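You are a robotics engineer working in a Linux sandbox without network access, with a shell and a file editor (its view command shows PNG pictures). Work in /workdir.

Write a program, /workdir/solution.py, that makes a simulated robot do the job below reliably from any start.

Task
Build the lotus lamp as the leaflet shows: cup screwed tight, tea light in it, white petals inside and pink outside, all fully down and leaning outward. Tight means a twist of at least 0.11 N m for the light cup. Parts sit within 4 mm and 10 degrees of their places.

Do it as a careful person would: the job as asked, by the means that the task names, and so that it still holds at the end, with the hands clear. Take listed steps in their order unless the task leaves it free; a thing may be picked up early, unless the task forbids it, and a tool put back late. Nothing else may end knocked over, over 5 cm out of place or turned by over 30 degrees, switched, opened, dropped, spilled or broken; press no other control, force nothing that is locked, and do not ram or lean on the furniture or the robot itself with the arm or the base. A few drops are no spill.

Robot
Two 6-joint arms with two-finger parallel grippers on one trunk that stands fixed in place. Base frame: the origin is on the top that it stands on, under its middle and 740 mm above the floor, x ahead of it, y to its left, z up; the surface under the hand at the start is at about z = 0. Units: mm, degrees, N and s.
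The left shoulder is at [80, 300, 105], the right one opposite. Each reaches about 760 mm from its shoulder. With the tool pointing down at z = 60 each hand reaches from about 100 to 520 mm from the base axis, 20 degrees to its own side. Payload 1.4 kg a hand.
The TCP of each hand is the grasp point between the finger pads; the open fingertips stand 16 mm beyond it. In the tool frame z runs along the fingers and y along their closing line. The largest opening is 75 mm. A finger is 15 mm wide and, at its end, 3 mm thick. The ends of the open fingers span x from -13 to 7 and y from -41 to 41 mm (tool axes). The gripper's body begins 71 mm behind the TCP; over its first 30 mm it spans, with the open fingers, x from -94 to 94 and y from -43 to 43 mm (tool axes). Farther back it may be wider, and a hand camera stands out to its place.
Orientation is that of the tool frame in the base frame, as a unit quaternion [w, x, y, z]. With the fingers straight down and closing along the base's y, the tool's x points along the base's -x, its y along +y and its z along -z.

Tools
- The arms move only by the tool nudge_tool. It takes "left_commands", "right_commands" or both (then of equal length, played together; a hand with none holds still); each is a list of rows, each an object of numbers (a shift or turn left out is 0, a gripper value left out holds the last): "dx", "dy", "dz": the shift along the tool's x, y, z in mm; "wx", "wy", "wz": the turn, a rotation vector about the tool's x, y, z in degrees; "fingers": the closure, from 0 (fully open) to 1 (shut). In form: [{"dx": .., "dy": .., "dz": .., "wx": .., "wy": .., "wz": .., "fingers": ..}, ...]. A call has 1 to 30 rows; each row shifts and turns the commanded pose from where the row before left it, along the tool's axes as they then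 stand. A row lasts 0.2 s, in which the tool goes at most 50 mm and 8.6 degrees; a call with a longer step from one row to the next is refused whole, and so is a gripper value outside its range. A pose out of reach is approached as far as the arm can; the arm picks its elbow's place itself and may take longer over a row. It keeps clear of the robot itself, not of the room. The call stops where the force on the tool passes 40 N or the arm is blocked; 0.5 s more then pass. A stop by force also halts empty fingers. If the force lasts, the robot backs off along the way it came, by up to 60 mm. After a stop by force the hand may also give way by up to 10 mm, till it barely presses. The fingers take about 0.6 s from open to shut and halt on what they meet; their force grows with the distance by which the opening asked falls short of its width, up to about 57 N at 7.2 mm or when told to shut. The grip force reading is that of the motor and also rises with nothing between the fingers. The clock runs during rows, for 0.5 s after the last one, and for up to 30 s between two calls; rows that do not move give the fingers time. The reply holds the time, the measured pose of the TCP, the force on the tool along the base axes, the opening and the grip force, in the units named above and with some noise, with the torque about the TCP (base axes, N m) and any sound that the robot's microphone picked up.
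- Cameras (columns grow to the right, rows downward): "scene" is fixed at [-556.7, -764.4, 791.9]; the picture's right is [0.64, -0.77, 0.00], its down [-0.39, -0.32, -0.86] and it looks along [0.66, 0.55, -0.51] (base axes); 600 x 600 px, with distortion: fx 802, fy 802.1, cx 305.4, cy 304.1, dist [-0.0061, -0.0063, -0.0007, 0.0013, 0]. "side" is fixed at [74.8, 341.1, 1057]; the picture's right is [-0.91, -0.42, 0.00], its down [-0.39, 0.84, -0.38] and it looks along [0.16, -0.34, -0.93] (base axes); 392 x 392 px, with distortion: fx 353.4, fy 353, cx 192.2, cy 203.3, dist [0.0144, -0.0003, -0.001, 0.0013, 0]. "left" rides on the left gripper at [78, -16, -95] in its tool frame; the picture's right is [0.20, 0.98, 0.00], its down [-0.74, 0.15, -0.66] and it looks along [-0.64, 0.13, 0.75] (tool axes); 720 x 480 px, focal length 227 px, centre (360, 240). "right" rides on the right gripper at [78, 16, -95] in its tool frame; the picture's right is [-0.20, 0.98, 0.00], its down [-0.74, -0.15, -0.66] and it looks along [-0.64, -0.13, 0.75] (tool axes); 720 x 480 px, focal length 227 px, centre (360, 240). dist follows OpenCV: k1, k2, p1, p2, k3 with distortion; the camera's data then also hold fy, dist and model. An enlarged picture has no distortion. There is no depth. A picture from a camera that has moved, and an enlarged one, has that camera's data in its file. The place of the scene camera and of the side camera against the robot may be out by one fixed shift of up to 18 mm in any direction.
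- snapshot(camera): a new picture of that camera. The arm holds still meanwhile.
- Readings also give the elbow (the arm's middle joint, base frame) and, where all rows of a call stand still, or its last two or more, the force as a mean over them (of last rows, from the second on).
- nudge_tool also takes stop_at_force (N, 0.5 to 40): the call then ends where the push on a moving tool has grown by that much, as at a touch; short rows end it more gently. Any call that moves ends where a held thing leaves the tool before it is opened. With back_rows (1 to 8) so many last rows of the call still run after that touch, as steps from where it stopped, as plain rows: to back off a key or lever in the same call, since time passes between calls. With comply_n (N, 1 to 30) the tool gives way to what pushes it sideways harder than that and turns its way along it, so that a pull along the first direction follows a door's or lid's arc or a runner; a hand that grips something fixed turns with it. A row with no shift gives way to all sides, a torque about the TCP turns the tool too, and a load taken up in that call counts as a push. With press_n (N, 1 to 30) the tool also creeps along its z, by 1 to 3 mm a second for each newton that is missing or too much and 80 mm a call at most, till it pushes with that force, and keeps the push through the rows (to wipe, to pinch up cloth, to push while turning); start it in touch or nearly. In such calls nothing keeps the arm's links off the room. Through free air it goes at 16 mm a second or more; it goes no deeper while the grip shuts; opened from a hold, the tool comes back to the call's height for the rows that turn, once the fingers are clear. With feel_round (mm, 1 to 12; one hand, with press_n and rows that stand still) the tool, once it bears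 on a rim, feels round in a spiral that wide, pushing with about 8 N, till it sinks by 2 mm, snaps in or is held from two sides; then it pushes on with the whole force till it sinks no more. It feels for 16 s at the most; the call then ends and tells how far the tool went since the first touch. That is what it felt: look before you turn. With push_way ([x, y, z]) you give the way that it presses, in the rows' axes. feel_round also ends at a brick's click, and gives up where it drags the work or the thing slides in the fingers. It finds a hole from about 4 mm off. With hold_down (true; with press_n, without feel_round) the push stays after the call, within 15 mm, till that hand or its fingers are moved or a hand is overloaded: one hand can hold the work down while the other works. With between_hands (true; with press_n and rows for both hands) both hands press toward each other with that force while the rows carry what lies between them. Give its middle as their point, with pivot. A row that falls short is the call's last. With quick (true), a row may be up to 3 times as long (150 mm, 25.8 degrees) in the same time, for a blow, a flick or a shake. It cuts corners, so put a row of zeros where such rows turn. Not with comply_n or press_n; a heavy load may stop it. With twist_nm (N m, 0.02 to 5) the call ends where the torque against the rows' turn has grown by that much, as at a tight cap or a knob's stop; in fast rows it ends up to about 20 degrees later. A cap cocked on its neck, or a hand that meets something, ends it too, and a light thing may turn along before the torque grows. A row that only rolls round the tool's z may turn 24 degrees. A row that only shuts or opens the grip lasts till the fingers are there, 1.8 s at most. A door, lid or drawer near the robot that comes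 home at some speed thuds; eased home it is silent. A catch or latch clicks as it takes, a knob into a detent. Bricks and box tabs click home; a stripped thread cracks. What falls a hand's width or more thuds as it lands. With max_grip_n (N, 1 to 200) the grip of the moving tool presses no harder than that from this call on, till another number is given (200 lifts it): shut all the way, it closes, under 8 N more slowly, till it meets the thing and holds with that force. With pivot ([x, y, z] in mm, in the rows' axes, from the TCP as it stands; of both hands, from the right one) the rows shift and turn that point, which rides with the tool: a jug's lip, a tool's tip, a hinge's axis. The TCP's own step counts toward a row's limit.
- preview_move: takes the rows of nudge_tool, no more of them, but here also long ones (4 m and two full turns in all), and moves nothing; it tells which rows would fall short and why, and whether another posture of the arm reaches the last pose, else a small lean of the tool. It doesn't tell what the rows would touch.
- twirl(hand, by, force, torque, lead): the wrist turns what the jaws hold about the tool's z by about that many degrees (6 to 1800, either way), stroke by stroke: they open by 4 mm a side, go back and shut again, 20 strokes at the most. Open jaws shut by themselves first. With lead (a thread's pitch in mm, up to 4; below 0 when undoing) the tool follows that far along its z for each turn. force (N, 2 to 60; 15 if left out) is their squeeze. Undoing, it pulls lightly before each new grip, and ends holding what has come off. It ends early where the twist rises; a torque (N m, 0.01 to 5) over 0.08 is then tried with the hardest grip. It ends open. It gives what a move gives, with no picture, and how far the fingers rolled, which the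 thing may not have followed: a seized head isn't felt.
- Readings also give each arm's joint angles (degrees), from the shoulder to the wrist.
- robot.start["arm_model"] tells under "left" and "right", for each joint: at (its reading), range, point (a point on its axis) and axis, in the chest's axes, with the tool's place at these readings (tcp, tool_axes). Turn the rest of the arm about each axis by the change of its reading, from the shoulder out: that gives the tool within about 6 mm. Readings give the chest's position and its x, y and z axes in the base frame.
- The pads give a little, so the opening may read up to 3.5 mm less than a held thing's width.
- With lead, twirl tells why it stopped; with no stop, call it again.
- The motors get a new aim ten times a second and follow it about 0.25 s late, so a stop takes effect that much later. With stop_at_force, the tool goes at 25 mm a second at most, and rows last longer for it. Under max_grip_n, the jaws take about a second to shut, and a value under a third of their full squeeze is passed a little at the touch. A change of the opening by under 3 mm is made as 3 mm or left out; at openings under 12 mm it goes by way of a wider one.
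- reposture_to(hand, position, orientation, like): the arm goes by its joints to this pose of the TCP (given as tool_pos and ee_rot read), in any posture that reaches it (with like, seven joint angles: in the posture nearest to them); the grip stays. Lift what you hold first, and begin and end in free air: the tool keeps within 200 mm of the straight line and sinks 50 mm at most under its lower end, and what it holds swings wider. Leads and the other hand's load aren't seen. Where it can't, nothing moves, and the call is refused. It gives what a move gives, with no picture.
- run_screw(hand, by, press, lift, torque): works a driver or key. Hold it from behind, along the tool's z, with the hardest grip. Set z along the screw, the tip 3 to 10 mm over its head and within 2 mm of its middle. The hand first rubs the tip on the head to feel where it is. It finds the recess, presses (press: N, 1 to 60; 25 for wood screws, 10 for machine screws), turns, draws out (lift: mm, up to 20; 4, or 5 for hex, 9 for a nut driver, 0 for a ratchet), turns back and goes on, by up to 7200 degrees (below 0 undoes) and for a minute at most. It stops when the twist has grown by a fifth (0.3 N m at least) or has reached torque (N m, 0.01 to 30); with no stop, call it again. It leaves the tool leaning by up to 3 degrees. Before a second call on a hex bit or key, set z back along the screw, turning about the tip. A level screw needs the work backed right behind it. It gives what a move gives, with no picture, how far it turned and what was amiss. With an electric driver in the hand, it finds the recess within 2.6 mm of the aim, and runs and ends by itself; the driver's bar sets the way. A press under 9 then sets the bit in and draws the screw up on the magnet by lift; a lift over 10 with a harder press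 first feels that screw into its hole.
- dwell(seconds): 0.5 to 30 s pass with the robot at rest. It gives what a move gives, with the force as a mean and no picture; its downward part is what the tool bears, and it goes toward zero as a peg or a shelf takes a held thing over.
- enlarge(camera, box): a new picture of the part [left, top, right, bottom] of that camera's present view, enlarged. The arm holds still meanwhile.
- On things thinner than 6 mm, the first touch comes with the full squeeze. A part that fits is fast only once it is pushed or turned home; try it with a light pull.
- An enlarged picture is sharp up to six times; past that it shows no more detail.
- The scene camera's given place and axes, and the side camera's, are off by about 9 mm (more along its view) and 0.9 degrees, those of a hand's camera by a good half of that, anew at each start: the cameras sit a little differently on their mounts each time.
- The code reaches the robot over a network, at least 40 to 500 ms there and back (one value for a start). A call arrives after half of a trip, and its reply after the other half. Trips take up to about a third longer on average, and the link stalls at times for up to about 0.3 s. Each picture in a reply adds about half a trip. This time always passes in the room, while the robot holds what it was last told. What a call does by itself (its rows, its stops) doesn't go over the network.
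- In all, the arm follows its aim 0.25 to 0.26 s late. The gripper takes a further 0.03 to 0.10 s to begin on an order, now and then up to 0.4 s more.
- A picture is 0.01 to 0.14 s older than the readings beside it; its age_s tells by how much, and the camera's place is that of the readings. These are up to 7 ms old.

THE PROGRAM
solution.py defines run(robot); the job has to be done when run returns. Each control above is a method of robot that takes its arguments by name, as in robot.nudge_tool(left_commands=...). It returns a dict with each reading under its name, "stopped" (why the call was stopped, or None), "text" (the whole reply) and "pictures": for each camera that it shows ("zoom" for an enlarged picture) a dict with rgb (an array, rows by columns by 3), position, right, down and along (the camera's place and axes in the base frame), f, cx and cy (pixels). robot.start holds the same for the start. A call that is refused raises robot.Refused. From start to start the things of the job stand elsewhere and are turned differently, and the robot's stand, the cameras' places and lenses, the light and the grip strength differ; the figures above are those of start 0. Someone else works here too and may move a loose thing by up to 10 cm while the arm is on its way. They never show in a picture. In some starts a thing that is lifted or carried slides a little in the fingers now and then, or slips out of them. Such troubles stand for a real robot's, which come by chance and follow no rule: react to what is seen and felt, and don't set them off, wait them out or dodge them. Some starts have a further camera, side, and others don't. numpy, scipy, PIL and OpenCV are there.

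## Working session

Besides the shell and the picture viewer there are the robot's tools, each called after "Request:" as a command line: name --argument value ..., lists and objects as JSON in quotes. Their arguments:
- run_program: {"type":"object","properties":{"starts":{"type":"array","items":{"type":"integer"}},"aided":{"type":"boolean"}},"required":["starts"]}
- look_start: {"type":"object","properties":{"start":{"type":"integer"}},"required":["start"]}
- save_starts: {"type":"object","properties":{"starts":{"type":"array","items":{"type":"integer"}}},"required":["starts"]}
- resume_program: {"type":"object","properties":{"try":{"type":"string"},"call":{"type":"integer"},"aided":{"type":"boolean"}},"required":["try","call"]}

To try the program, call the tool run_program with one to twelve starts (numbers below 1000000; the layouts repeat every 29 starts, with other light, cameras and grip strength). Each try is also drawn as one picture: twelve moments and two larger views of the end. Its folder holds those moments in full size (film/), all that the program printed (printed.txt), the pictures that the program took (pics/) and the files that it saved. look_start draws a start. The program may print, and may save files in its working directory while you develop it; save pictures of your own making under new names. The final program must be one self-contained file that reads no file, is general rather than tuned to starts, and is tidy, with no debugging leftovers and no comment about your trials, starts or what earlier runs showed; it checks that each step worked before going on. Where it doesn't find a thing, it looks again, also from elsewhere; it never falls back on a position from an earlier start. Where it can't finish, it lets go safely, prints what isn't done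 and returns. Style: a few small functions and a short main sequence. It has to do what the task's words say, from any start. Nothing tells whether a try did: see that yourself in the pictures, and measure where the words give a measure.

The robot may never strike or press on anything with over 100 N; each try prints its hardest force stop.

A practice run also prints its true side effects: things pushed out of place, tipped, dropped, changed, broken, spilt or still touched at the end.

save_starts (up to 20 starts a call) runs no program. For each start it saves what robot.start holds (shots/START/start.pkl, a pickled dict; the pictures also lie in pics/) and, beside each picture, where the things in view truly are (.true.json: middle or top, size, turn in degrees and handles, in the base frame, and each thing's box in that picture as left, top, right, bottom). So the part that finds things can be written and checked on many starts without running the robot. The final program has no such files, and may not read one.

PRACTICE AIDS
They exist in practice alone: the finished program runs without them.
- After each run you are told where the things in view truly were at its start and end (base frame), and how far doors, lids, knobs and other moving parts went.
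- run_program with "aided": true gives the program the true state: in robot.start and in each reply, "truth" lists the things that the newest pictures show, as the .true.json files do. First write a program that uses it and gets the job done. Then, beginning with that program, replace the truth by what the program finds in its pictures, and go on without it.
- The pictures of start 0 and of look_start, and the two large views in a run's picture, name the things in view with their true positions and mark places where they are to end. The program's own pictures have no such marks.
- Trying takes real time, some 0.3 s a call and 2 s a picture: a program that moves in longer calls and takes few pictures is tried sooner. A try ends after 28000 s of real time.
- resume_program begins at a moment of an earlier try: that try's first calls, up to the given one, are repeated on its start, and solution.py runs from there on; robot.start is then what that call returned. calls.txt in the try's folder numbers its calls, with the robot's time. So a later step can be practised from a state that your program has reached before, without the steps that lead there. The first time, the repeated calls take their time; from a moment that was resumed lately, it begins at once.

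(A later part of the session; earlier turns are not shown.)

```bash
cd /workdir; cat src/c_arm.py src/d_view.py
```

```text
# ---------------------------------------------------------------- the arms

UPPER, FORE, CRANK, WRIST, HAND, OFFSET = 264., 245., 60., 73.9, 166.4, 43.7
LOW = np.array([-148, -88, 2, -88, -88, -118.])
HIGH = np.array([148, 118, 175, 88, 88, 118.])
LEVERS = np.radians([400, 450, 350, 220, 200, 110])
LINKS = (('z', (0, 0, 0)), ('y', (20, 0, 0)), ('y', (0, 0, UPPER)), ('y', (-CRANK, 0, FORE)),
         ('x', (0, 0, WRIST)), ('z', (0, 0, 0)))
FINGER_ROWS = ((13.5, -2, 4.5, 2.3, 3), (7, -8, 4, 2.8, 4), (0, -14, 4, 3.5, 4), (-8, -20, 3, 4.5, 4),
               (-18, -27, 2, 6.5, 4), (-30, -34, 0, 9, 4), (-44, -48, -4, 13, 4))
LINK_BALLS = {3: [(0, 0, 0, 44), (0, 0, 40, 36), (-66, 0, 74, 42)],
              2: [(-55, 0, z, 40) for z in (20, 70, 120, 170, 210)],
              1: [(0, 0, 264, 55)] + [(0, 0, z, 42) for z in (180, 120, 60)],
              0: [(0, 0, -60, 50), (15, 0, 0, 55)]}
OUTERMOST = [0, 1, 4, 5, 14, 15, 20, 21, 30, 31, 36, 37, 46, 47, 52, 53, 54, 55, 58, 59, 62, 63, 64, 67, 83, 84]
LUMPS = {'finger': slice(0, 64, 2), 'thumb': slice(1, 64, 2), 'palm': slice(64, 84), 'camera': slice(84, 90),
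         'wrist': slice(90, 93), 'forearm': slice(93, 98), 'upper arm': slice(98, 102), 'shoulder': slice(102, 104)}


def chain(q):
    """The six link frames and the tool frame, from the shoulder's frame."""
    frames, T = [], np.eye(4)
    for k, (axis, offset) in enumerate(LINKS):
        T = T @ shift(*offset) @ turn(axis, q[..., k])
        frames.append(T)
    return frames + [T @ shift(OFFSET, 0, HAND)]


def unchain(T):
    """Joint angles for tool pose(s), and by how much they are within reach."""
    x, z = T[..., :3, 0], T[..., :3, 2]
    w = T[..., :3, 3] - HAND * z - OFFSET * x
    swing = np.arctan2(w[..., 1], w[..., 0])
    c, s = np.cos(swing), np.sin(swing)
    (x_out, x_left), (z_out, z_left) = [(c * v[..., 0] + s * v[..., 1], c * v[..., 1] - s * v[..., 0]) for v in (x, z)]
    yaw = np.arcsin(np.clip(-z_left, -1, 1))
    pitch = np.arctan2(z_out, z[..., 2]) % (2 * np.pi)
    out, up = norm(w[..., :2]) - 20 - WRIST * np.sin(pitch), w[..., 2] - WRIST * np.cos(pitch)
    fore, span = np.hypot(FORE, CRANK), np.hypot(out, up)
    bend = np.arccos(np.clip((span ** 2 - UPPER ** 2 - fore ** 2) / (2 * UPPER * fore), -1, 1))
    lift = np.arctan2(out, up) - np.arctan2(fore * np.sin(bend), UPPER + fore * np.cos(bend))
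    elbow = bend + np.arctan2(CRANK, FORE)
    roll = np.arctan2(x_left * np.cos(yaw) + (x_out * np.sin(pitch) + x[..., 2] * np.cos(pitch)) * np.sin(yaw),
                      x_out * np.cos(pitch) - x[..., 2] * np.sin(pitch))
    q = np.degrees(np.stack([swing, lift, elbow, pitch - lift - elbow, yaw, roll], -1))
    return q, np.minimum(UPPER + fore - span, norm(w[..., :2]) - 50) / 2


def sag(q):
    """How far each joint gives way under the arm's weight, by its softness and its play."""
    lift, fore, pitch = np.moveaxis(np.radians(np.cumsum(q[..., 1:4], -1)), -1, 0)
    yaw = np.radians(q[..., 4])
    wrist = (1.2 + .67 * np.cos(yaw)) * np.sin(pitch) - .09 * np.cos(pitch)
    elbow = wrist + 5.13 * np.sin(fore) - 1.44 * np.cos(fore)
    torques = np.stack([0 * yaw, elbow + 7.97 * np.sin(lift), elbow, wrist, .67 * np.cos(pitch) * np.sin(yaw), 0 * yaw], -1)
    return torques * [0, .045, .07, .22, .3, 0] + np.tanh(torques / .1) * [0, .15, 0, .13, .15, 0]


@functools.cache
def shut_gripper(side):
    balls = [(x, s * r, z, r) for z, x0, x1, r, n in FINGER_ROWS for x in np.linspace(x0, x1, n) for s in (-1, 1)]
    balls += [(x, s * 19, -62, 14) for x in np.linspace(-84, -4, 5) for s in (-1, 1)]
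    balls += [(x, y, -75, 14) for x in (-80, -56, -32, -8) for y in (-33, -11, 11, 33)]
    balls += [(-44, 0, z, 32) for z in (-105, -135, -165)] + [(-76, 0, -98, 20), (85, -17 * side, -104, 22)]
    balls += [(x, -side * (x + 20) / 6, -115, 8) for x in (-5, 10, 25, 40, 55)]
    return np.array(balls, float)


def gripper_balls(side, width):
    """Centres (in the tool frame) and radii of balls that fill the gripper at these opening(s)."""
    balls = shut_gripper(side)
    jaws = np.sign(balls[:, :3]) * [0, .5, 0] * (np.arange(len(balls)) < 64)[:, None]
    return balls[:, :3] + np.multiply.outer(width, jaws), balls[:, 3]


class Arm:
    """An arm with its camera. Joint angles q are as read; `errors` tells how the real arm differs:
    six joint offsets, the camera's place on the hand, and the shoulder's place on the table."""
    DOUBT = np.array([.5, .5, .6, 3, 2, 2.5, 3, 3, 8, .3, .3, .3, 12, 6, 3, .5, .5, .1])

    def __init__(self, name, start):
        self.name, self.side = name, 1 if name == 'left' else -1
        self.shoulder = shift(60, 300 * self.side, 105)
        self.lens = (shift(78, -16.2 * self.side, -95) @ turn('z', -90 - 11.7 * self.side)
                     @ turn('x', 41.05) @ turn('z', 180))
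        self.rest = np.array([45. * self.side, -25, 105, 60, 0, 0])
        self.errors = np.zeros(len(self.DOUBT))
        self.table_tone = table_tone(start['pictures'][name]['rgb'])
        self.load = self.grip = self.hold = None    # the part in the hand, how it is held, its pose in the tool frame
        self.pinching = False
        self.read(start)
        self.aim, self.trim = self.reading, np.zeros(6)
        self.padding = np.minimum(.03 * norm(self.balls(self.rest, 0)[0] - self.tool(self.rest)[:3, 3]), 8)

    def read(self, reply):
        self.reading = shift(*reply[self.name + '_tool_pos'])
        self.reading[:3, :3] = Rotation.from_quat(np.roll(reply[self.name + '_ee_rot'], -1)).as_matrix()
        self.q = unchain(inv(self.shoulder) @ self.reading)[0]
        self.width, self.force = reply[self.name + '_width'], np.array(reply[self.name + '_contact_force'])

    def goal(self):
        """The joint angles that the arm was last sent to."""
        return unchain(inv(self.shoulder) @ self.aim)[0] - self.trim

    def parked(self):
        return abs(self.q - self.rest).max() < 3

    def frames(self, q, errors=None):
        errors = self.errors if errors is None else errors
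        mount = self.shoulder @ motion(errors[12:])
        return [mount @ frame for frame in chain(q + errors[:6] + sag(q + errors[:6]))]

    def tool(self, q=None):
        return self.frames(self.q if q is None else q)[-1]

    def eye(self, errors=None):
        """The camera's pose in the tool frame."""
        return self.lens @ motion((self.errors if errors is None else errors)[6:12])

    def camera(self, q, errors=None):
        return self.frames(q, errors)[-1] @ self.eye(errors)

    def solve(self, T):
        """Joint angles for true tool pose(s), and their distance from the arm's limits."""
        q, spare = unchain(inv(self.shoulder @ motion(self.errors[12:])) @ T)
        q = q - sag(q - sag(q)) - self.errors[:6]
        return q, np.minimum(spare, np.minimum(q - LOW, HIGH - q).min(-1))

    def balls(self, q, width=None):
        """Centres and radii of balls that fill the arm, in the order of LUMPS."""
        frames = self.frames(q)
        centres, radii = gripper_balls(self.side, self.width if width is None else width)
        links = [(frames[link], np.array(balls, float)) for link, balls in LINK_BALLS.items()]
        return (np.concatenate([apply(frames[-1], centres)] + [apply(T, balls[:, :3]) for T, balls in links], -2),
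                np.concatenate([radii] + [balls[:, 3] for _, balls in links]))

    def guard(self, q, width):
        """The gap between the hand and the rest of the robot, as the robot itself reckons it from its readings."""
        frames = [self.shoulder @ frame for frame in chain(q)]
        centres, radii = gripper_balls(self.side, width)
        centres, radii = apply(frames[-1], centres[..., OUTERMOST, :]), radii[OUTERMOST]
        gaps = [norm(np.maximum(abs(centres - middle) - half, 0)) - radii
                for middle, half in (((60, 300 * self.side, 0), (42, 104, 70)), ((0, 0, 0), (52, 52, 75)))]
        gaps += [norm(centres - apply(frames[link], ball[:3])[..., None, :]) - radii - ball[3]
                 for link in (1, 0) for ball in LINK_BALLS[link]]
        return np.min(gaps, (0, -1))

    def body(self):
        """Balls that fill the arm as it stands, with its load."""
        centres, radii = self.balls(self.q)
        if not self.load:
            return centres, radii
        load = apply(self.tool() @ self.hold, self.load.balls)
        return np.vstack([centres, load]), np.r_[radii, np.full(len(load), 2.)]


# ---------------------------------------------------------------- pictures

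OTHER, TABLE, ROSE, PALE, GREY, YELLOW, GREEN, WOOD, HIDDEN = range(9)
LOOKS = {'white': {PALE: 1, GREY: .7}, 'pink': {ROSE: 1}, 'yellow': {YELLOW: 1, WOOD: .7}, 'wood': {WOOD: 1},
         'gold': {YELLOW: 1, WOOD: 1, PALE: .7, GREY: .7, OTHER: .7}}


def tones(rgb):
    """Redness, blueness and lightness of each pixel."""
    r, g, b = cv2.split(np.log(cv2.GaussianBlur(rgb.astype(np.float32), (0, 0), .9) + 4))
    return np.dstack([r - g, b - g, g])


def table_tone(rgb):
    """The tone of the table, the bluest large surface; all colours are judged against it."""
    pixels = tones(rgb)[::4, ::4].reshape(-1, 3)
    pixels = pixels[pixels[:, 2] > 3.7]
    blue = pixels[:, 1] - pixels[:, 0]
    tone = np.median(pixels[(blue > np.percentile(blue, 82)) & (blue < np.percentile(blue, 92))], 0)
    for _ in range(4):
        tone = np.median(pixels[norm(pixels[:, :2] - tone[:2]) < .1], 0)
    return tone


def label(red, blue, light):
    plain = (abs(red - .22) < .15) & (abs(blue + .2) < .17)
    table = (abs(red) < .16) & (abs(blue) < .13) & (blue - red > -.13) | (abs(red + .15) < .15) & (abs(blue - .12) < .12)
    rules = {TABLE: table, ROSE: (red > .42) & (blue > -.2) & (blue < .35 * red), PALE: plain & (light > .1),
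             GREY: plain, YELLOW: (blue < -.95) & (red > .2), GREEN: (red < -.05) & (blue < -.3),
             WOOD: (blue < -.37) & (red > .1)}
    return np.select(list(rules.values()), list(rules), OTHER).astype(np.uint8)


class View:
    """A hand camera's picture, with each pixel labelled by its colour."""

    def __init__(self, arm, picture):
        self.arm, self.focal = arm, picture['f']
        self.slack = .01    # by how much the camera's place may be out
        self.centre = np.array([picture['cx'], picture['cy']]) - .5
        reading = arm.reading.copy()
        axes = np.array([picture[axis] for axis in ('right', 'down', 'along')]).T
        reading[:3, :3] = Rotation.from_matrix(axes @ arm.lens[:3, :3].T).as_matrix()
        self.q = unchain(inv(arm.shoulder) @ reading)[0]
        self.place(arm.camera(self.q))
        red, blue, light = cv2.split(tones(picture['rgb']) - arm.table_tone)
        self.labels, self.light = label(red, blue, light), np.exp(light / 2).astype(np.float16)

    def place(self, pose):
        self.pose, self.inverse = pose, inv(pose)

    def project(self, points):
        seen = apply(self.inverse, points)
        return self.focal * seen[..., :2] / np.maximum(seen[..., 2:], 1) + self.centre

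    def scale(self, points):
        """Pixels to the millimetre at these points."""
        return self.focal / np.maximum(apply(self.inverse, points)[..., 2], 1)

    def pick(self, image, pixels, outside):
        x, y = np.moveaxis(np.rint(np.clip(pixels, -1, 1e4)).astype(np.int32), -1, 0)
        height, width = image.shape
        inside = (x >= 0) & (y >= 0) & (x < width) & (y < height)
        return np.where(inside, image[np.clip(y, 0, height - 1), np.clip(x, 0, width - 1)], outside)

    def colours(self, points):
        return self.pick(self.labels, self.project(points), HIDDEN)

    def hide(self, centres, radii):
        """Marks the convex hull of these balls as hidden."""
        front = apply(self.inverse, centres)[:, 2] > radii + 5
        rings = facing(centres[front] - self.pose[:3, 3])[:, None] @ np.c_[circle(1, count=10), np.zeros(10)][..., None]
        points = centres[front, None] + rings[..., :3, 0] * radii[front, None, None]
        if len(points):
            pixels = np.clip(self.project(points.reshape(-1, 3)), -8000, 8000).astype(np.int32)
            cv2.fillConvexPoly(self.labels, cv2.convexHull(pixels), HIDDEN)

    def field(self, colour, pixels):
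        """How much these pixels look like the inside of a solid of that colour; nan where it can't be told."""
        labels = self.pick(self.labels, pixels, HIDDEN)
        if colour in LOOKS:
            return likeness(colour)[labels]
        covered = np.isin(labels, (HIDDEN, ROSE, PALE, GREY, TABLE) if colour == 'light' else HIDDEN)
        return np.where(covered, np.nan, 2 * self.pick(self.light, pixels, 0).astype(float))

    def match(self, colour, points, normals, reach):
        """How far along their normals (mm) these edge points lie from the edges seen, and how clear these are."""
        scale = self.scale(points)
        spacing = np.maximum(reach * scale / 10, .5)
        offsets = spacing[:, None] * np.arange(-13, 14)
        beside = normals[:, None, ::-1] * [1, -1] * np.array([-1, 0, 1])[:, None, None, None]
        values = self.field(colour, self.project(points)[:, None] + offsets[..., None] * normals[:, None] + beside).mean(0)
        drop = sum(w * (values[:, 3 - k:24 - k] - values[:, 3 + k:24 + k]) for k, w in ((1, .5), (2, .3), (3, .2)))
        visible = np.isfinite(drop[:, 10]) & ((colour not in LOOKS) | ~(values[:, 6:21] > .6).all(1))
        drop, offsets = np.nan_to_num(drop), offsets[:, 3:24]
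        best = (drop * (1 - .004 * np.arange(-10, 11) ** 2)).argmax(1)[:, None]
        weights = np.maximum(drop, 0) ** 2 * (abs(np.arange(21) - best) <= 3) + 1e-9
        clear = np.take_along_axis(drop, best, 1)[:, 0] > (.35 if colour in LOOKS else .12)
        return (weights * offsets).sum(1) / weights.sum(1) / scale, clear & visible, visible


def shown(part, pose, views):
    """The share of the part's middle that has its colour in these pictures, where nothing hides it."""
    colour, points, _ = part.probes[0]
    labels = np.concatenate([view.colours(apply(pose, points)) for view in views])
    own = likeness(colour)[labels] > 0
    return (own.sum() + 2) / ((own | ~np.isin(labels, (HIDDEN, ROSE, PALE))).sum() + 3)


def likeness(colour):
    return np.array([LOOKS[colour].get(kind, 0) for kind in range(HIDDEN)] + [np.nan])


@dataclass
class Fit:
    pose: np.ndarray
    share: float    # of the visible outline that lies on edges in the pictures
    count: int      # of the edge points that do
    spread: np.ndarray  # covariance of a shift and a turn about the shape's centre
    shifts: np.ndarray  # of the shape in each view, within its slack


def edge_equations(shape, pose, view, reach, level):
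    """For each edge found: how a small motion of the shape moves it, how far it is off, and its noise."""
    equations, visible = [], 0
    for colour, points, normals in shape.edges(view, pose):
        points, normals = points[points[:, 2] > level], normals[points[:, 2] > level]
        miss, found, seen = view.match(colour, points, normals, reach)
        rays = apply(view.inverse, points)
        push = np.c_[normals, -(normals * rays[:, :2]).sum(1) / rays[:, 2]] @ view.pose[:3, :3].T
        lever = np.radians(np.cross(points - apply(pose, shape.centre), push))
        equations.append(np.c_[push, lever, miss, np.hypot(.2, .5 / view.scale(points))][found])
        visible += seen.sum()
    return np.vstack(equations), visible


def fit(shape, pose, views, doubt=(6, 6, 6, 8, 8, 8), reaches=(6, 4, 3, 2, 1.2, 1), level=-99.):
    """The pose near `pose` that lays the shape's edges above that level on the pictures. `doubt` tells how far off
    it may be (standard deviations, or a covariance), and each view's slack how far off its camera may be."""
    doubt = np.asarray(doubt, float)
    prior = np.diag(1 / np.repeat([1., 1.] + [view.slack for view in views], 3) ** 2)
    prior[:6, :6] = inv(doubt if doubt.ndim == 2 else np.diag(doubt ** 2))
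    total = np.zeros(len(prior))
    for reach in reaches:
        blocks, visible = [], 0
        for k, view in enumerate(views):
            rows, seen = edge_equations(shape, shift(*total[6 + 3 * k:9 + 3 * k]) @ pose, view, reach, level)
            blocks.append(np.c_[rows[:, :6], np.kron(np.eye(len(views))[k], rows[:, :3]), rows[:, 6:]])
            visible += seen
        rows = np.vstack(blocks)
        slopes, miss, noise = rows[:, :-2], rows[:, -2], np.maximum(rows[:, -1], (reach - 1) / 4)
        step = np.zeros(len(prior))
        for tolerance in (4, 2, 1.5, 1.5):
            weights = 1 / (noise ** 2 + ((miss - slopes @ step) / tolerance) ** 2) / shape.redundancy
            normal = (slopes.T * weights) @ slopes + prior
            step = np.linalg.solve(normal, (slopes.T * weights) @ miss - prior @ total)
        total += step
        pivot = shift(*apply(pose, shape.centre))
        pose = pivot @ motion(step[:6]) @ inv(pivot) @ pose
    count = int((abs(miss - slopes @ step) < 2 * noise).sum())
    return Fit(pose, count / max(visible, 1), count, inv(normal)[:6, :6], total[6:].reshape(-1, 3))


def best_fit(part, guesses, views, reaches=(8, 6, 4, 3, 2, 1.2, 1), level=-99.):
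    fits = [fit(part, pose, views, doubt, reaches, level) for pose, doubt in guesses]
    return max(fits, key=lambda found: found.share * found.count ** .5)
```

```bash
cd /workdir; cat src/e_calibrate.py src/f_cell.py src/g_setup.py
```

```text
# ---------------------------------------------------------------- finding the base, calibrating the arms

def base_place(view, near, within):
    """Where a picture shows a yellow disc in a green ring, within that distance of `near`."""
    steps = np.arange(-within - 76, within + 77, 3.)
    radius = np.hypot(*np.meshgrid(*[np.arange(-75, 76, 3.)] * 2))
    disc, ring = [(zone / zone.sum()).astype(np.float32) for zone in ((radius > 26) & (radius < 47), (radius > 52) & (radius < 72))]
    top, tier = [view.colours(grid(near[0] + steps, near[1] + steps, [z])).reshape(len(steps), -1) for z in (YELLOW_TOP, GREEN_TOP)]
    score = sum(cv2.matchTemplate(image.astype(np.float32), kernel, cv2.TM_CCORR) for image, kernel in (
        (1. * (top == YELLOW) - (top == GREEN) - np.isin(top, (TABLE, WOOD)), disc),
        (1. * (tier == GREEN) - .5 * (tier == YELLOW) - np.isin(tier, (TABLE, WOOD)), ring)))
    i, j = np.unravel_index(score.argmax(), score.shape)
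    return shift(near[0] + steps[i + 25], near[1] + steps[j + 25]) if score.max() > .35 else None


def base_turn(view, pose):
    """The pose turned, by 36 degrees at most, so that its slots lie on the dark places."""
    poses = pose @ turn('z', np.arange(-36, 36.))
    inside, beside = [view.field('light', view.project(apply(poses, apply(BASE.slots, spots).reshape(-1, 3))))
                      for spots in (grid((-6, 6), (-1.5, 1.5), [0]), grid((-14, 14), (-1.5, 1.5), [0]))]
    return poses[np.nansum(beside - inside, 1).argmax()]


def sight_base(view, guess, within):
    """The base's pose in one picture, or None. It is sought within that distance of the guess."""
    def sure(found):
        return found.share > .72 and found.count > 50

    found = fit(BASE, guess, [view], (3, 3, 3, 1, 1, 2), (3, 2, 1.2, 1, 1))
    place = None if sure(found) and within < 20 else base_place(view, guess[:2, 3], within)
    if place is not None:
        pose = fit(DRUM, place @ turn('z', twist(guess)[5]), [view], (15, 15, 15, 3, 3, 1), (10, 7, 4, 2)).pose
        for reaches in ((4, 3), (4, 3, 2, 1.2, 1, 1)):
            found = fit(BASE, base_turn(view, pose), [view], (15, 15, 15, 5, 5, 15), reaches)
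            pose = found.pose
    return found if sure(found) else None


@dataclass
class Sighting:
    """The base as one arm's camera saw it."""
    arm: Arm
    q: np.ndarray
    seen: np.ndarray
    weight: np.ndarray

    @classmethod
    def of(cls, view, found):
        spread = 4 * found.spread + np.diag([.3, .3, .3, .08, .08, .08]) ** 2
        return cls(view.arm, view.q, view.inverse @ found.pose @ shift(*BASE.centre), inv(np.linalg.cholesky(spread)))


def adjust(arms, sightings, moved_at=None):
    """The arms' errors and the base's last pose that explain the sightings best, and the misfit of each.
    If `moved_at` is given, the base was moved just before that sighting."""
    count = len(Arm.DOUBT)
    q, seen, weights = [np.array([getattr(s, key) for s in sightings]) for key in ('q', 'seen', 'weight')]
    later = np.arange(len(sightings)) >= (moved_at or 0)

    def tops(x):
        poses = np.zeros((len(sightings), 4, 4))
        for arm, errors in zip(arms, x[:-6].reshape(2, count)):
            own = np.array([s.arm is arm for s in sightings])
            poses[own] = arm.camera(q[own], errors) @ seen[own]
        return poses

    def misfits(x):
        poses, (east, north, yaw) = tops(x), np.where(later[:, None], x[-3:], x[-6:-3]).T
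        turned = twist(poses @ turn('z', -yaw))
        turned[:, 5] = (turned[:, 5] + 36) % 72 - 36
        off = (weights @ (turned - np.c_[east, north, np.full(len(q), YELLOW_TOP), np.zeros((len(q), 3))])[..., None])[..., 0]
        return np.r_[off.ravel(), x[:-6] / np.tile(Arm.DOUBT, 2)]

    x = np.r_[arms[0].errors, arms[1].errors, np.zeros(6)]
    x[-6:] = twist(tops(x)[[0, -1]])[:, [0, 1, 5]].ravel()
    result = least_squares(misfits, x, x_scale='jac', ftol=1e-4)
    errors, (east, north, yaw) = result.x[:-6].reshape(2, count), result.x[-3:]
    return result.cost, errors, shift(east, north) @ turn('z', yaw), norm(result.fun[:6 * len(q)].reshape(-1, 6))


# ---------------------------------------------------------------- moving and looking

LEAN = .45      # of the leaflet


def joint_line(start, end, step):
    count = int(norm((end - start) * LEVERS) / step) + 1
    return np.linspace(start, end, count + 1)[1:]


def ball_gaps(centres, radii, others, other_radii):
    """For each ball, the gap to the nearest of the others."""
    gaps = np.full(centres.shape[:-1], 99.)
    reach = radii[:, None] + 30
    near = ((centres > (others - other_radii[:, None]).min(0) - reach)
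            & (centres < (others + other_radii[:, None]).max(0) + reach)).all(-1)
    gaps[near] = (cdist(centres[near], others) - other_radii).min(1)
    return np.where(near, gaps - radii, 99.)


def in_sight(eyes, points, centres, radii, beyond=0.):
    """For each eye and point: whether the line through them misses the balls, up to so far beyond the point."""
    seen = np.zeros((len(eyes), len(points)), bool)
    for k, offsets in enumerate(centres - eyes[:, None]):
        rays = points - eyes[k]
        along = unit(rays) @ offsets.T
        hit = along > np.sqrt(np.maximum((offsets ** 2).sum(1) - radii ** 2, 0))
        seen[k] = ~(hit & (along < norm(rays)[:, None] + beyond)).any(1)
    return seen


class Cell:
    """The robot in its room. It moves the arms clear of all that is known to be there."""
    MAST = np.vstack([circle(45, 20), circle(45, 60), *[circle(30, z, 12) for z in range(80, 500, 20)]])

    def __init__(self, robot):
        self.robot = robot
        self.arms = [Arm(name, robot.start) for name in ('left', 'right')]
        self.middle = 0.    # of the strip of the table that is surveyed
        self.forget(100.)

    def forget(self, height):
        """Takes the table for unknown: the arms then stay so high above it, and well before the leaflet."""
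        self.floor, self.wall, self.obstacles = height, 500., {}
        self.put('mast', self.MAST)

    def other(self, arm):
        return self.arms[arm is self.arms[0]]

    def put(self, key, points):
        """Enters an obstacle; with None, takes it out."""
        self.obstacles.pop(key, None)
        if points is not None:
            self.obstacles[key] = points
        self.tree = cKDTree(np.vstack(list(self.obstacles.values())))

    def room_gaps(self, points):
        """Distances from the table, the things on it, the leaflet behind them and whatever is beside the surveyed strip."""
        x, y, z = np.moveaxis(points, -1, 0)
        beside = np.maximum(610 - abs(y - self.middle), z - np.clip(x - 200, 80, 300))
        gaps = np.minimum.reduce([z - self.floor, .9 * (self.wall + LEAN * z - x), beside])
        low = (z < 220) | (x < 120) | (x > 500)
        gaps[low] = np.minimum(gaps[low], self.tree.query(points[low], distance_upper_bound=80)[0])
        return gaps

    def clearance(self, arm, q, width=None, ahead=False):
        """The least gap of the arm and its load at these joint angles; more room is left far from the fingertips.
        For planning `ahead`, the load is left out and the other arm is taken as parked."""
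        other = self.other(arm)
        centres, radii = arm.balls(q, width)
        radii = radii + arm.padding
        own = norm(centres[..., 64:90:2, None, :] - centres[..., None, 98:, :]) - radii[64:90:2, None] - radii[98:]
        centres, radii = centres[..., :101, :], radii[:101]
        if arm.load and not ahead:
            centres = np.concatenate([centres, apply(arm.tool(q) @ arm.hold, arm.load.balls)], -2)
            radii = np.r_[radii, np.full(len(arm.load.balls), 2.)]
        gaps = np.minimum(self.room_gaps(centres) - radii,
                          ball_gaps(centres, radii, *(other.balls(other.rest) if ahead else other.body())))
        wrist = apply(turn('z', -q[..., 0]) @ chain(q)[4], np.zeros(3))[..., 0]
        guard = arm.guard(q, arm.width if width is None else width)
        return np.minimum.reduce([gaps.min(-1), own.min((-1, -2)) + 15, 3 * (guard - 3), wrist - 40])

    def command(self, mover, tool, **arguments):
        try:
            reply = dict(getattr(self.robot, tool)(**arguments))
        except self.robot.Refused as refusal:
            raise Trouble('a move was refused: %s' % refusal) from None
        if 'out of reach' in reply['text']:
            reply['stopped'] = reply['stopped'] or 'out of reach'
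        for arm in self.arms:
            arm.read(reply)
            if reply['stopped'] and arm is mover or max(apart(arm.aim, arm.reading) / np.array([20, 5])) > 1:
                arm.aim, arm.trim = arm.reading, np.zeros(6)
        for arm in self.arms:
            if arm.load and arm.width < 3.5:
                part, arm.load = arm.load, None
                raise Trouble('the %s slipped out of the fingers' % part.name)
        return reply

    def follow(self, arm, path, **options):
        """Drives through these joint angles, a row each. Tells why it stopped, or None."""
        for poses in np.array_split(arm.shoulder @ chain(np.array(path) + arm.trim)[-1], (len(path) + 29) // 30):
            steps = twist(inv(np.concatenate([[arm.aim], poses[:-1]])) @ poses)
            arm.aim = poses[-1]
            stopped = self.rows(arm, [dict(zip(('dx', 'dy', 'dz', 'wx', 'wy', 'wz'), step)) for step in steps.tolist()], **options)
            if stopped:
                return stopped
        return None

    def rows(self, arm, rows, **options):
        return self.command(arm, 'nudge_tool', **{arm.name + '_commands': rows}, **options)['stopped']

    def open_to(self, arm, width):
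        arm.pinching, arm.load = False, None
        self.rows(arm, [{'fingers': float(np.clip(1 - width / 75, 0, 1))}])

    def shut(self, arm, force):
        arm.pinching = True
        self.rows(arm, [{'fingers': 1.}], max_grip_n=force)

    def slide(self, arm, pose, step=20., **options):
        """Moves the tool straight to a true pose."""
        path, spare = arm.solve(between(arm.tool(arm.goal()), pose, step, min(step, 7)))
        if spare.min() < -2:
            raise NoWay('the straight way leaves the reach of the arm')
        return self.follow(arm, path, **options)

    def withdraw(self, arm, pose):
        """Moves the tool straight toward a true pose, as far as the arm reaches."""
        path, spare = arm.solve(between(arm.tool(arm.goal()), pose, 10, 5))
        within = np.minimum.accumulate(np.minimum(spare + 2, arm.guard(path, arm.width))) > 0
        if within.any():
            self.follow(arm, path[within])

    def settle(self, arm, point, tolerance, rounds):
        """Makes up for the joints' friction, till this point of the tool is where it was sent. Tells how far off it stays."""
        goal = arm.goal()
        for left in range(rounds, -1, -1):
            miss = norm(apply(arm.tool(), point) - apply(arm.tool(goal), point))
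            if miss < tolerance or miss > 6 or not left:
                return miss
            arm.trim = np.clip(arm.trim + .8 * (goal - arm.q), -1.5, 1.5)
            self.follow(arm, [goal])

    def route(self, arm, goal):
        """Joint angles to pass on a free way to the goal."""
        ends = np.array([arm.q, goal])
        tight = np.minimum(self.clearance(arm, ends), 12) - 1.5
        if tight[1] < -4:
            raise NoWay('no room for the %s arm at its goal' % arm.name)

        def free(start, end):
            path = joint_line(start, end, 10)
            wanted = np.minimum((tight + .1 * norm((path[:, None] - ends) * LEVERS)).min(1), 12)
            return all((self.clearance(arm, path[i::4]) > wanted[i::4]).all() for i in range(min(4, len(path))))

        if free(*ends):
            return [goal]
        trees = [[[end]] for end in ends]
        for attempt in range(500):
            spread = np.array([10, 12, 12, 15, 15, 20]) * (.5 + attempt / 50) ** .5
            share = RNG.choice([0, .5, 1])
            via = np.clip(ends[0] + share * (ends[1] - ends[0]) + [0, -12, 0, 0, 0, 0] + spread * RNG.normal(size=6), LOW + 3, HIGH - 3)
            if self.clearance(arm, via) < 12 or via[2] < 22 or not 10 < via[1:4].sum() < 270:
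                continue
            ways = [next((way + [via] for way in [tree[0], *sorted(tree[1:], key=lambda w: norm((w[-1] - via) * LEVERS))[:2]]
                          if free(way[-1], via)), None) for tree in trees]
            if all(ways):
                return ways[0][1:] + ways[1][-2::-1]
            for tree, way in zip(trees, ways):
                tree += [way] if way else []
        raise NoWay('no free way for the %s arm' % arm.name)

    def travel(self, arm, goal, opening=None):
        """Goes to these joint angles by a free way, with the fingers so far open."""
        if opening is not None and opening < arm.width - 1:
            self.open_to(arm, opening)
        arm.trim = np.zeros(6)
        path, start = [], arm.goal()
        for end in self.route(arm, goal):
            shares = np.linspace(0, 1, 101)
            poses = chain(start + shares[:, None] * (end - start))[-1]
            distance, angle = apart(poses[:-1], poses[1:])
            effort = np.r_[0, np.cumsum(np.maximum(distance / 45, angle / 8))]
            shares = np.interp(np.linspace(0, effort[-1], int(effort[-1]) + 2)[1:], effort, shares)
            path += [*(start + shares[:, None] * (end - start)), end]
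            start = end
        stopped = self.follow(arm, path[:-1])
        if stopped or max(apart(arm.tool(), arm.tool(goal)) / np.array([18, 5])) > 1:
            raise Trouble('the %s arm was held up: %s' % (arm.name, stopped))
        if opening is not None and opening > arm.width + 1:
            self.open_to(arm, opening)

    def park(self, arm):
        if not arm.parked():
            self.travel(arm, arm.rest)

    def look(self, arm, target=None, radius=None):
        """A picture from the arm's camera, enlarged around the target if there is one."""
        if target is None:
            picture = self.robot.snapshot(camera=arm.name)['pictures'][arm.name]
        else:
            x, y, z = apply(inv(arm.camera(arm.q)), target)
            half = np.clip(227 * radius * norm([x, y, z]) / z ** 2, 40, 240) * np.array([1.5, 1])
            middle = np.clip(227 * np.array([x, y]) / z + (360, 240), half, (720, 480) - half)
            box = [int(edge) for edge in (*(middle - half), *(middle + half))]
            picture = self.robot.enlarge(camera=arm.name, box=box)['pictures']['zoom']
        view = View(arm, picture)
        for body in self.arms:
            centres, radii = body.balls(body.q)
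            for name, lump in LUMPS.items():
                if body is not arm or name != 'camera':
                    view.hide(centres[lump], radii[lump] * 1.15 + .7)
        return view

    def viewpoints(self, arm, target, near, far, elevation=30., count=4000):
        """Free joint angles from which the camera looks at the target, and the directions it is seen from."""
        ways = unit(RNG.normal(size=(count, 3)) + [0, 0, .7])
        ways = ways[ways[:, 2] > np.sin(np.radians(elevation))]
        roll, down, aside, distance = RNG.uniform((0, -28, -27, near), (360, -14, 27, far), (len(ways), 4)).T
        cameras = shift(*(target + ways * distance[:, None]).T) @ facing(-ways) @ turn('z', roll) @ turn('y', aside) @ turn('x', down)
        q, spare = arm.solve(cameras @ inv(arm.eye()))
        q, ways, eyes = [values[spare > 4][:300] for values in (q, ways, cameras[:, :3, 3])]
        centres, radii = arm.balls(q)
        good = in_sight(eyes, target[None], centres[:, 93:], radii[93:] + 25)[:, 0] & (self.clearance(arm, q) > 14)
        good &= ball_gaps(centres, radii + 15, *self.other(arm).body()).min(-1) > 25
        return q[good], ways[good]

    def visible(self, arm, eyes, points):
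        """Which of the points the arm's camera sees from each of these places."""
        near = [apply(body.tool() @ body.hold, body.load.skin) for body in self.arms if body.load]
        near = np.vstack(near + [self.tree.data[self.tree.query_ball_point(points.mean(0), 130)]])
        near = near[(cdist(near, points).min(1) > 7) & (near[:, 2] > points[:, 2].min())]
        near = np.unique(np.round(near / 6) * 6, axis=0)
        centres, radii = self.other(arm).balls(self.other(arm).q)
        return in_sight(eyes, points, near, 4.5) & in_sight(eyes, points, centres, radii * 1.15 + 1, 1e3)


def telling_views(cell, arm, target, count):
    """Viewpoints on the base that together tell most about the arm's errors, in a short order."""
    q, _ = cell.viewpoints(arm, target, 150, max(300, norm(target - arm.shoulder[:3, 3]) - 250), 38, 12000)
    q = q[cell.visible(arm, arm.camera(q)[:, :3, 3], target + circle(40, count=6)).mean(1) > .8]
    if not len(q):
        raise Trouble('the %s arm cannot see the base' % arm.name)
    top = shift(*target)
    seen = inv(arm.camera(q)) @ top
    slopes = np.stack([twist(inv(top) @ arm.camera(q, arm.errors + change) @ seen) for change in np.diag(Arm.DOUBT)], -1)
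    slopes /= np.array([.4, .4, .5, .2, .2, .15])[:, None] * np.maximum(norm(seen[:, :3, 3]) / 200, 1)[:, None, None]
    gains, known, chosen = slopes.transpose(0, 2, 1) @ slopes, np.eye(len(Arm.DOUBT)), []
    for _ in range(count):
        best = np.linalg.slogdet(known + gains)[1].argmax()
        known, chosen = known + gains[best], chosen + [q[best]]
        gains[best] = 0
    return short_order(arm.q, chosen)


def short_order(start, stops):
    stops, ordered = list(stops), [start]
    while stops:
        ordered.append(stops.pop(np.argmin([abs(stop - ordered[-1]).max() for stop in stops])))
    return ordered[1:]


def search_base(cell, arm):
    """Looks over the table till the base is in view."""
    middle = np.array([400., 80, 50])
    for attempt in range(8):
        q, ways = cell.viewpoints(arm, middle + attempt * RNG.normal(0, 20, 3) * [1, 2, 0], 280, 420, 35)
        cell.travel(arm, q[(norm((q - arm.q) * LEVERS) - 500 * ways[:, 2]).argmin()])
        view = cell.look(arm)
        place = base_place(view, middle, 300)
        if place is not None and place[0, 3] < 560:
            return place
    raise Trouble('the base is not to be seen')


def look_at_base(cell, arm, base):
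    """A picture of the base from where the arm stands and the base's pose in it; wider if it isn't where it was."""
    for radius, within in ((105, 45), (230, 140)):
        view = cell.look(arm, apply(base, BASE.centre), radius)
        found = sight_base(view, base, within)
        if found:
            break
    return view, found


def find_base(cell, arm, base):
    """The pose that the base has now."""
    for attempt in range(5):
        guess = base if attempt < 2 else search_base(cell, arm) @ turn('z', twist(base)[5])
        q, ways = cell.viewpoints(arm, apply(guess, BASE.centre), 170, 380, 40)
        if len(q):
            cell.travel(arm, q[(norm((q - arm.q) * LEVERS) * RNG.uniform(1, 1 + attempt, len(q)) - 900 * ways[:, 2]).argmin()])
            _, found = look_at_base(cell, arm, guess)
            if found:
                return upright(found.pose)
    raise Trouble('the base cannot be measured')


def calibrate(cell):
    """Learns both arms' errors from many looks at the base, and returns the base's pose."""
    sightings, base = [], None
    for arm, count in zip(cell.arms * 3, (2, 7, 6, 1, 3, 3)):
        cell.park(cell.other(arm))
        base = search_base(cell, arm) if base is None else base
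        for q in telling_views(cell, arm, apply(base, BASE.centre), count):
            cell.travel(arm, q)
            view, found = look_at_base(cell, arm, base)
            if found:
                sightings.append(Sighting.of(view, found))
                base = upright(found.pose)
        if min(sum(s.arm is arm for s in sightings) for arm in cell.arms) < 6 or count > 3:
            continue
        cost, errors, base, misfits = adjust(cell.arms, sightings)
        if misfits.max() > 8:
            cost, errors, base, misfits = min((adjust(cell.arms, sightings, k) for k in range(1, len(sightings))), key=lambda r: r[0])
        if misfits.max() <= 8:
            cell.arms[0].errors, cell.arms[1].errors = errors
            return base
        sightings.pop(misfits.argmax())
    raise Trouble('the arms could not be calibrated')
```

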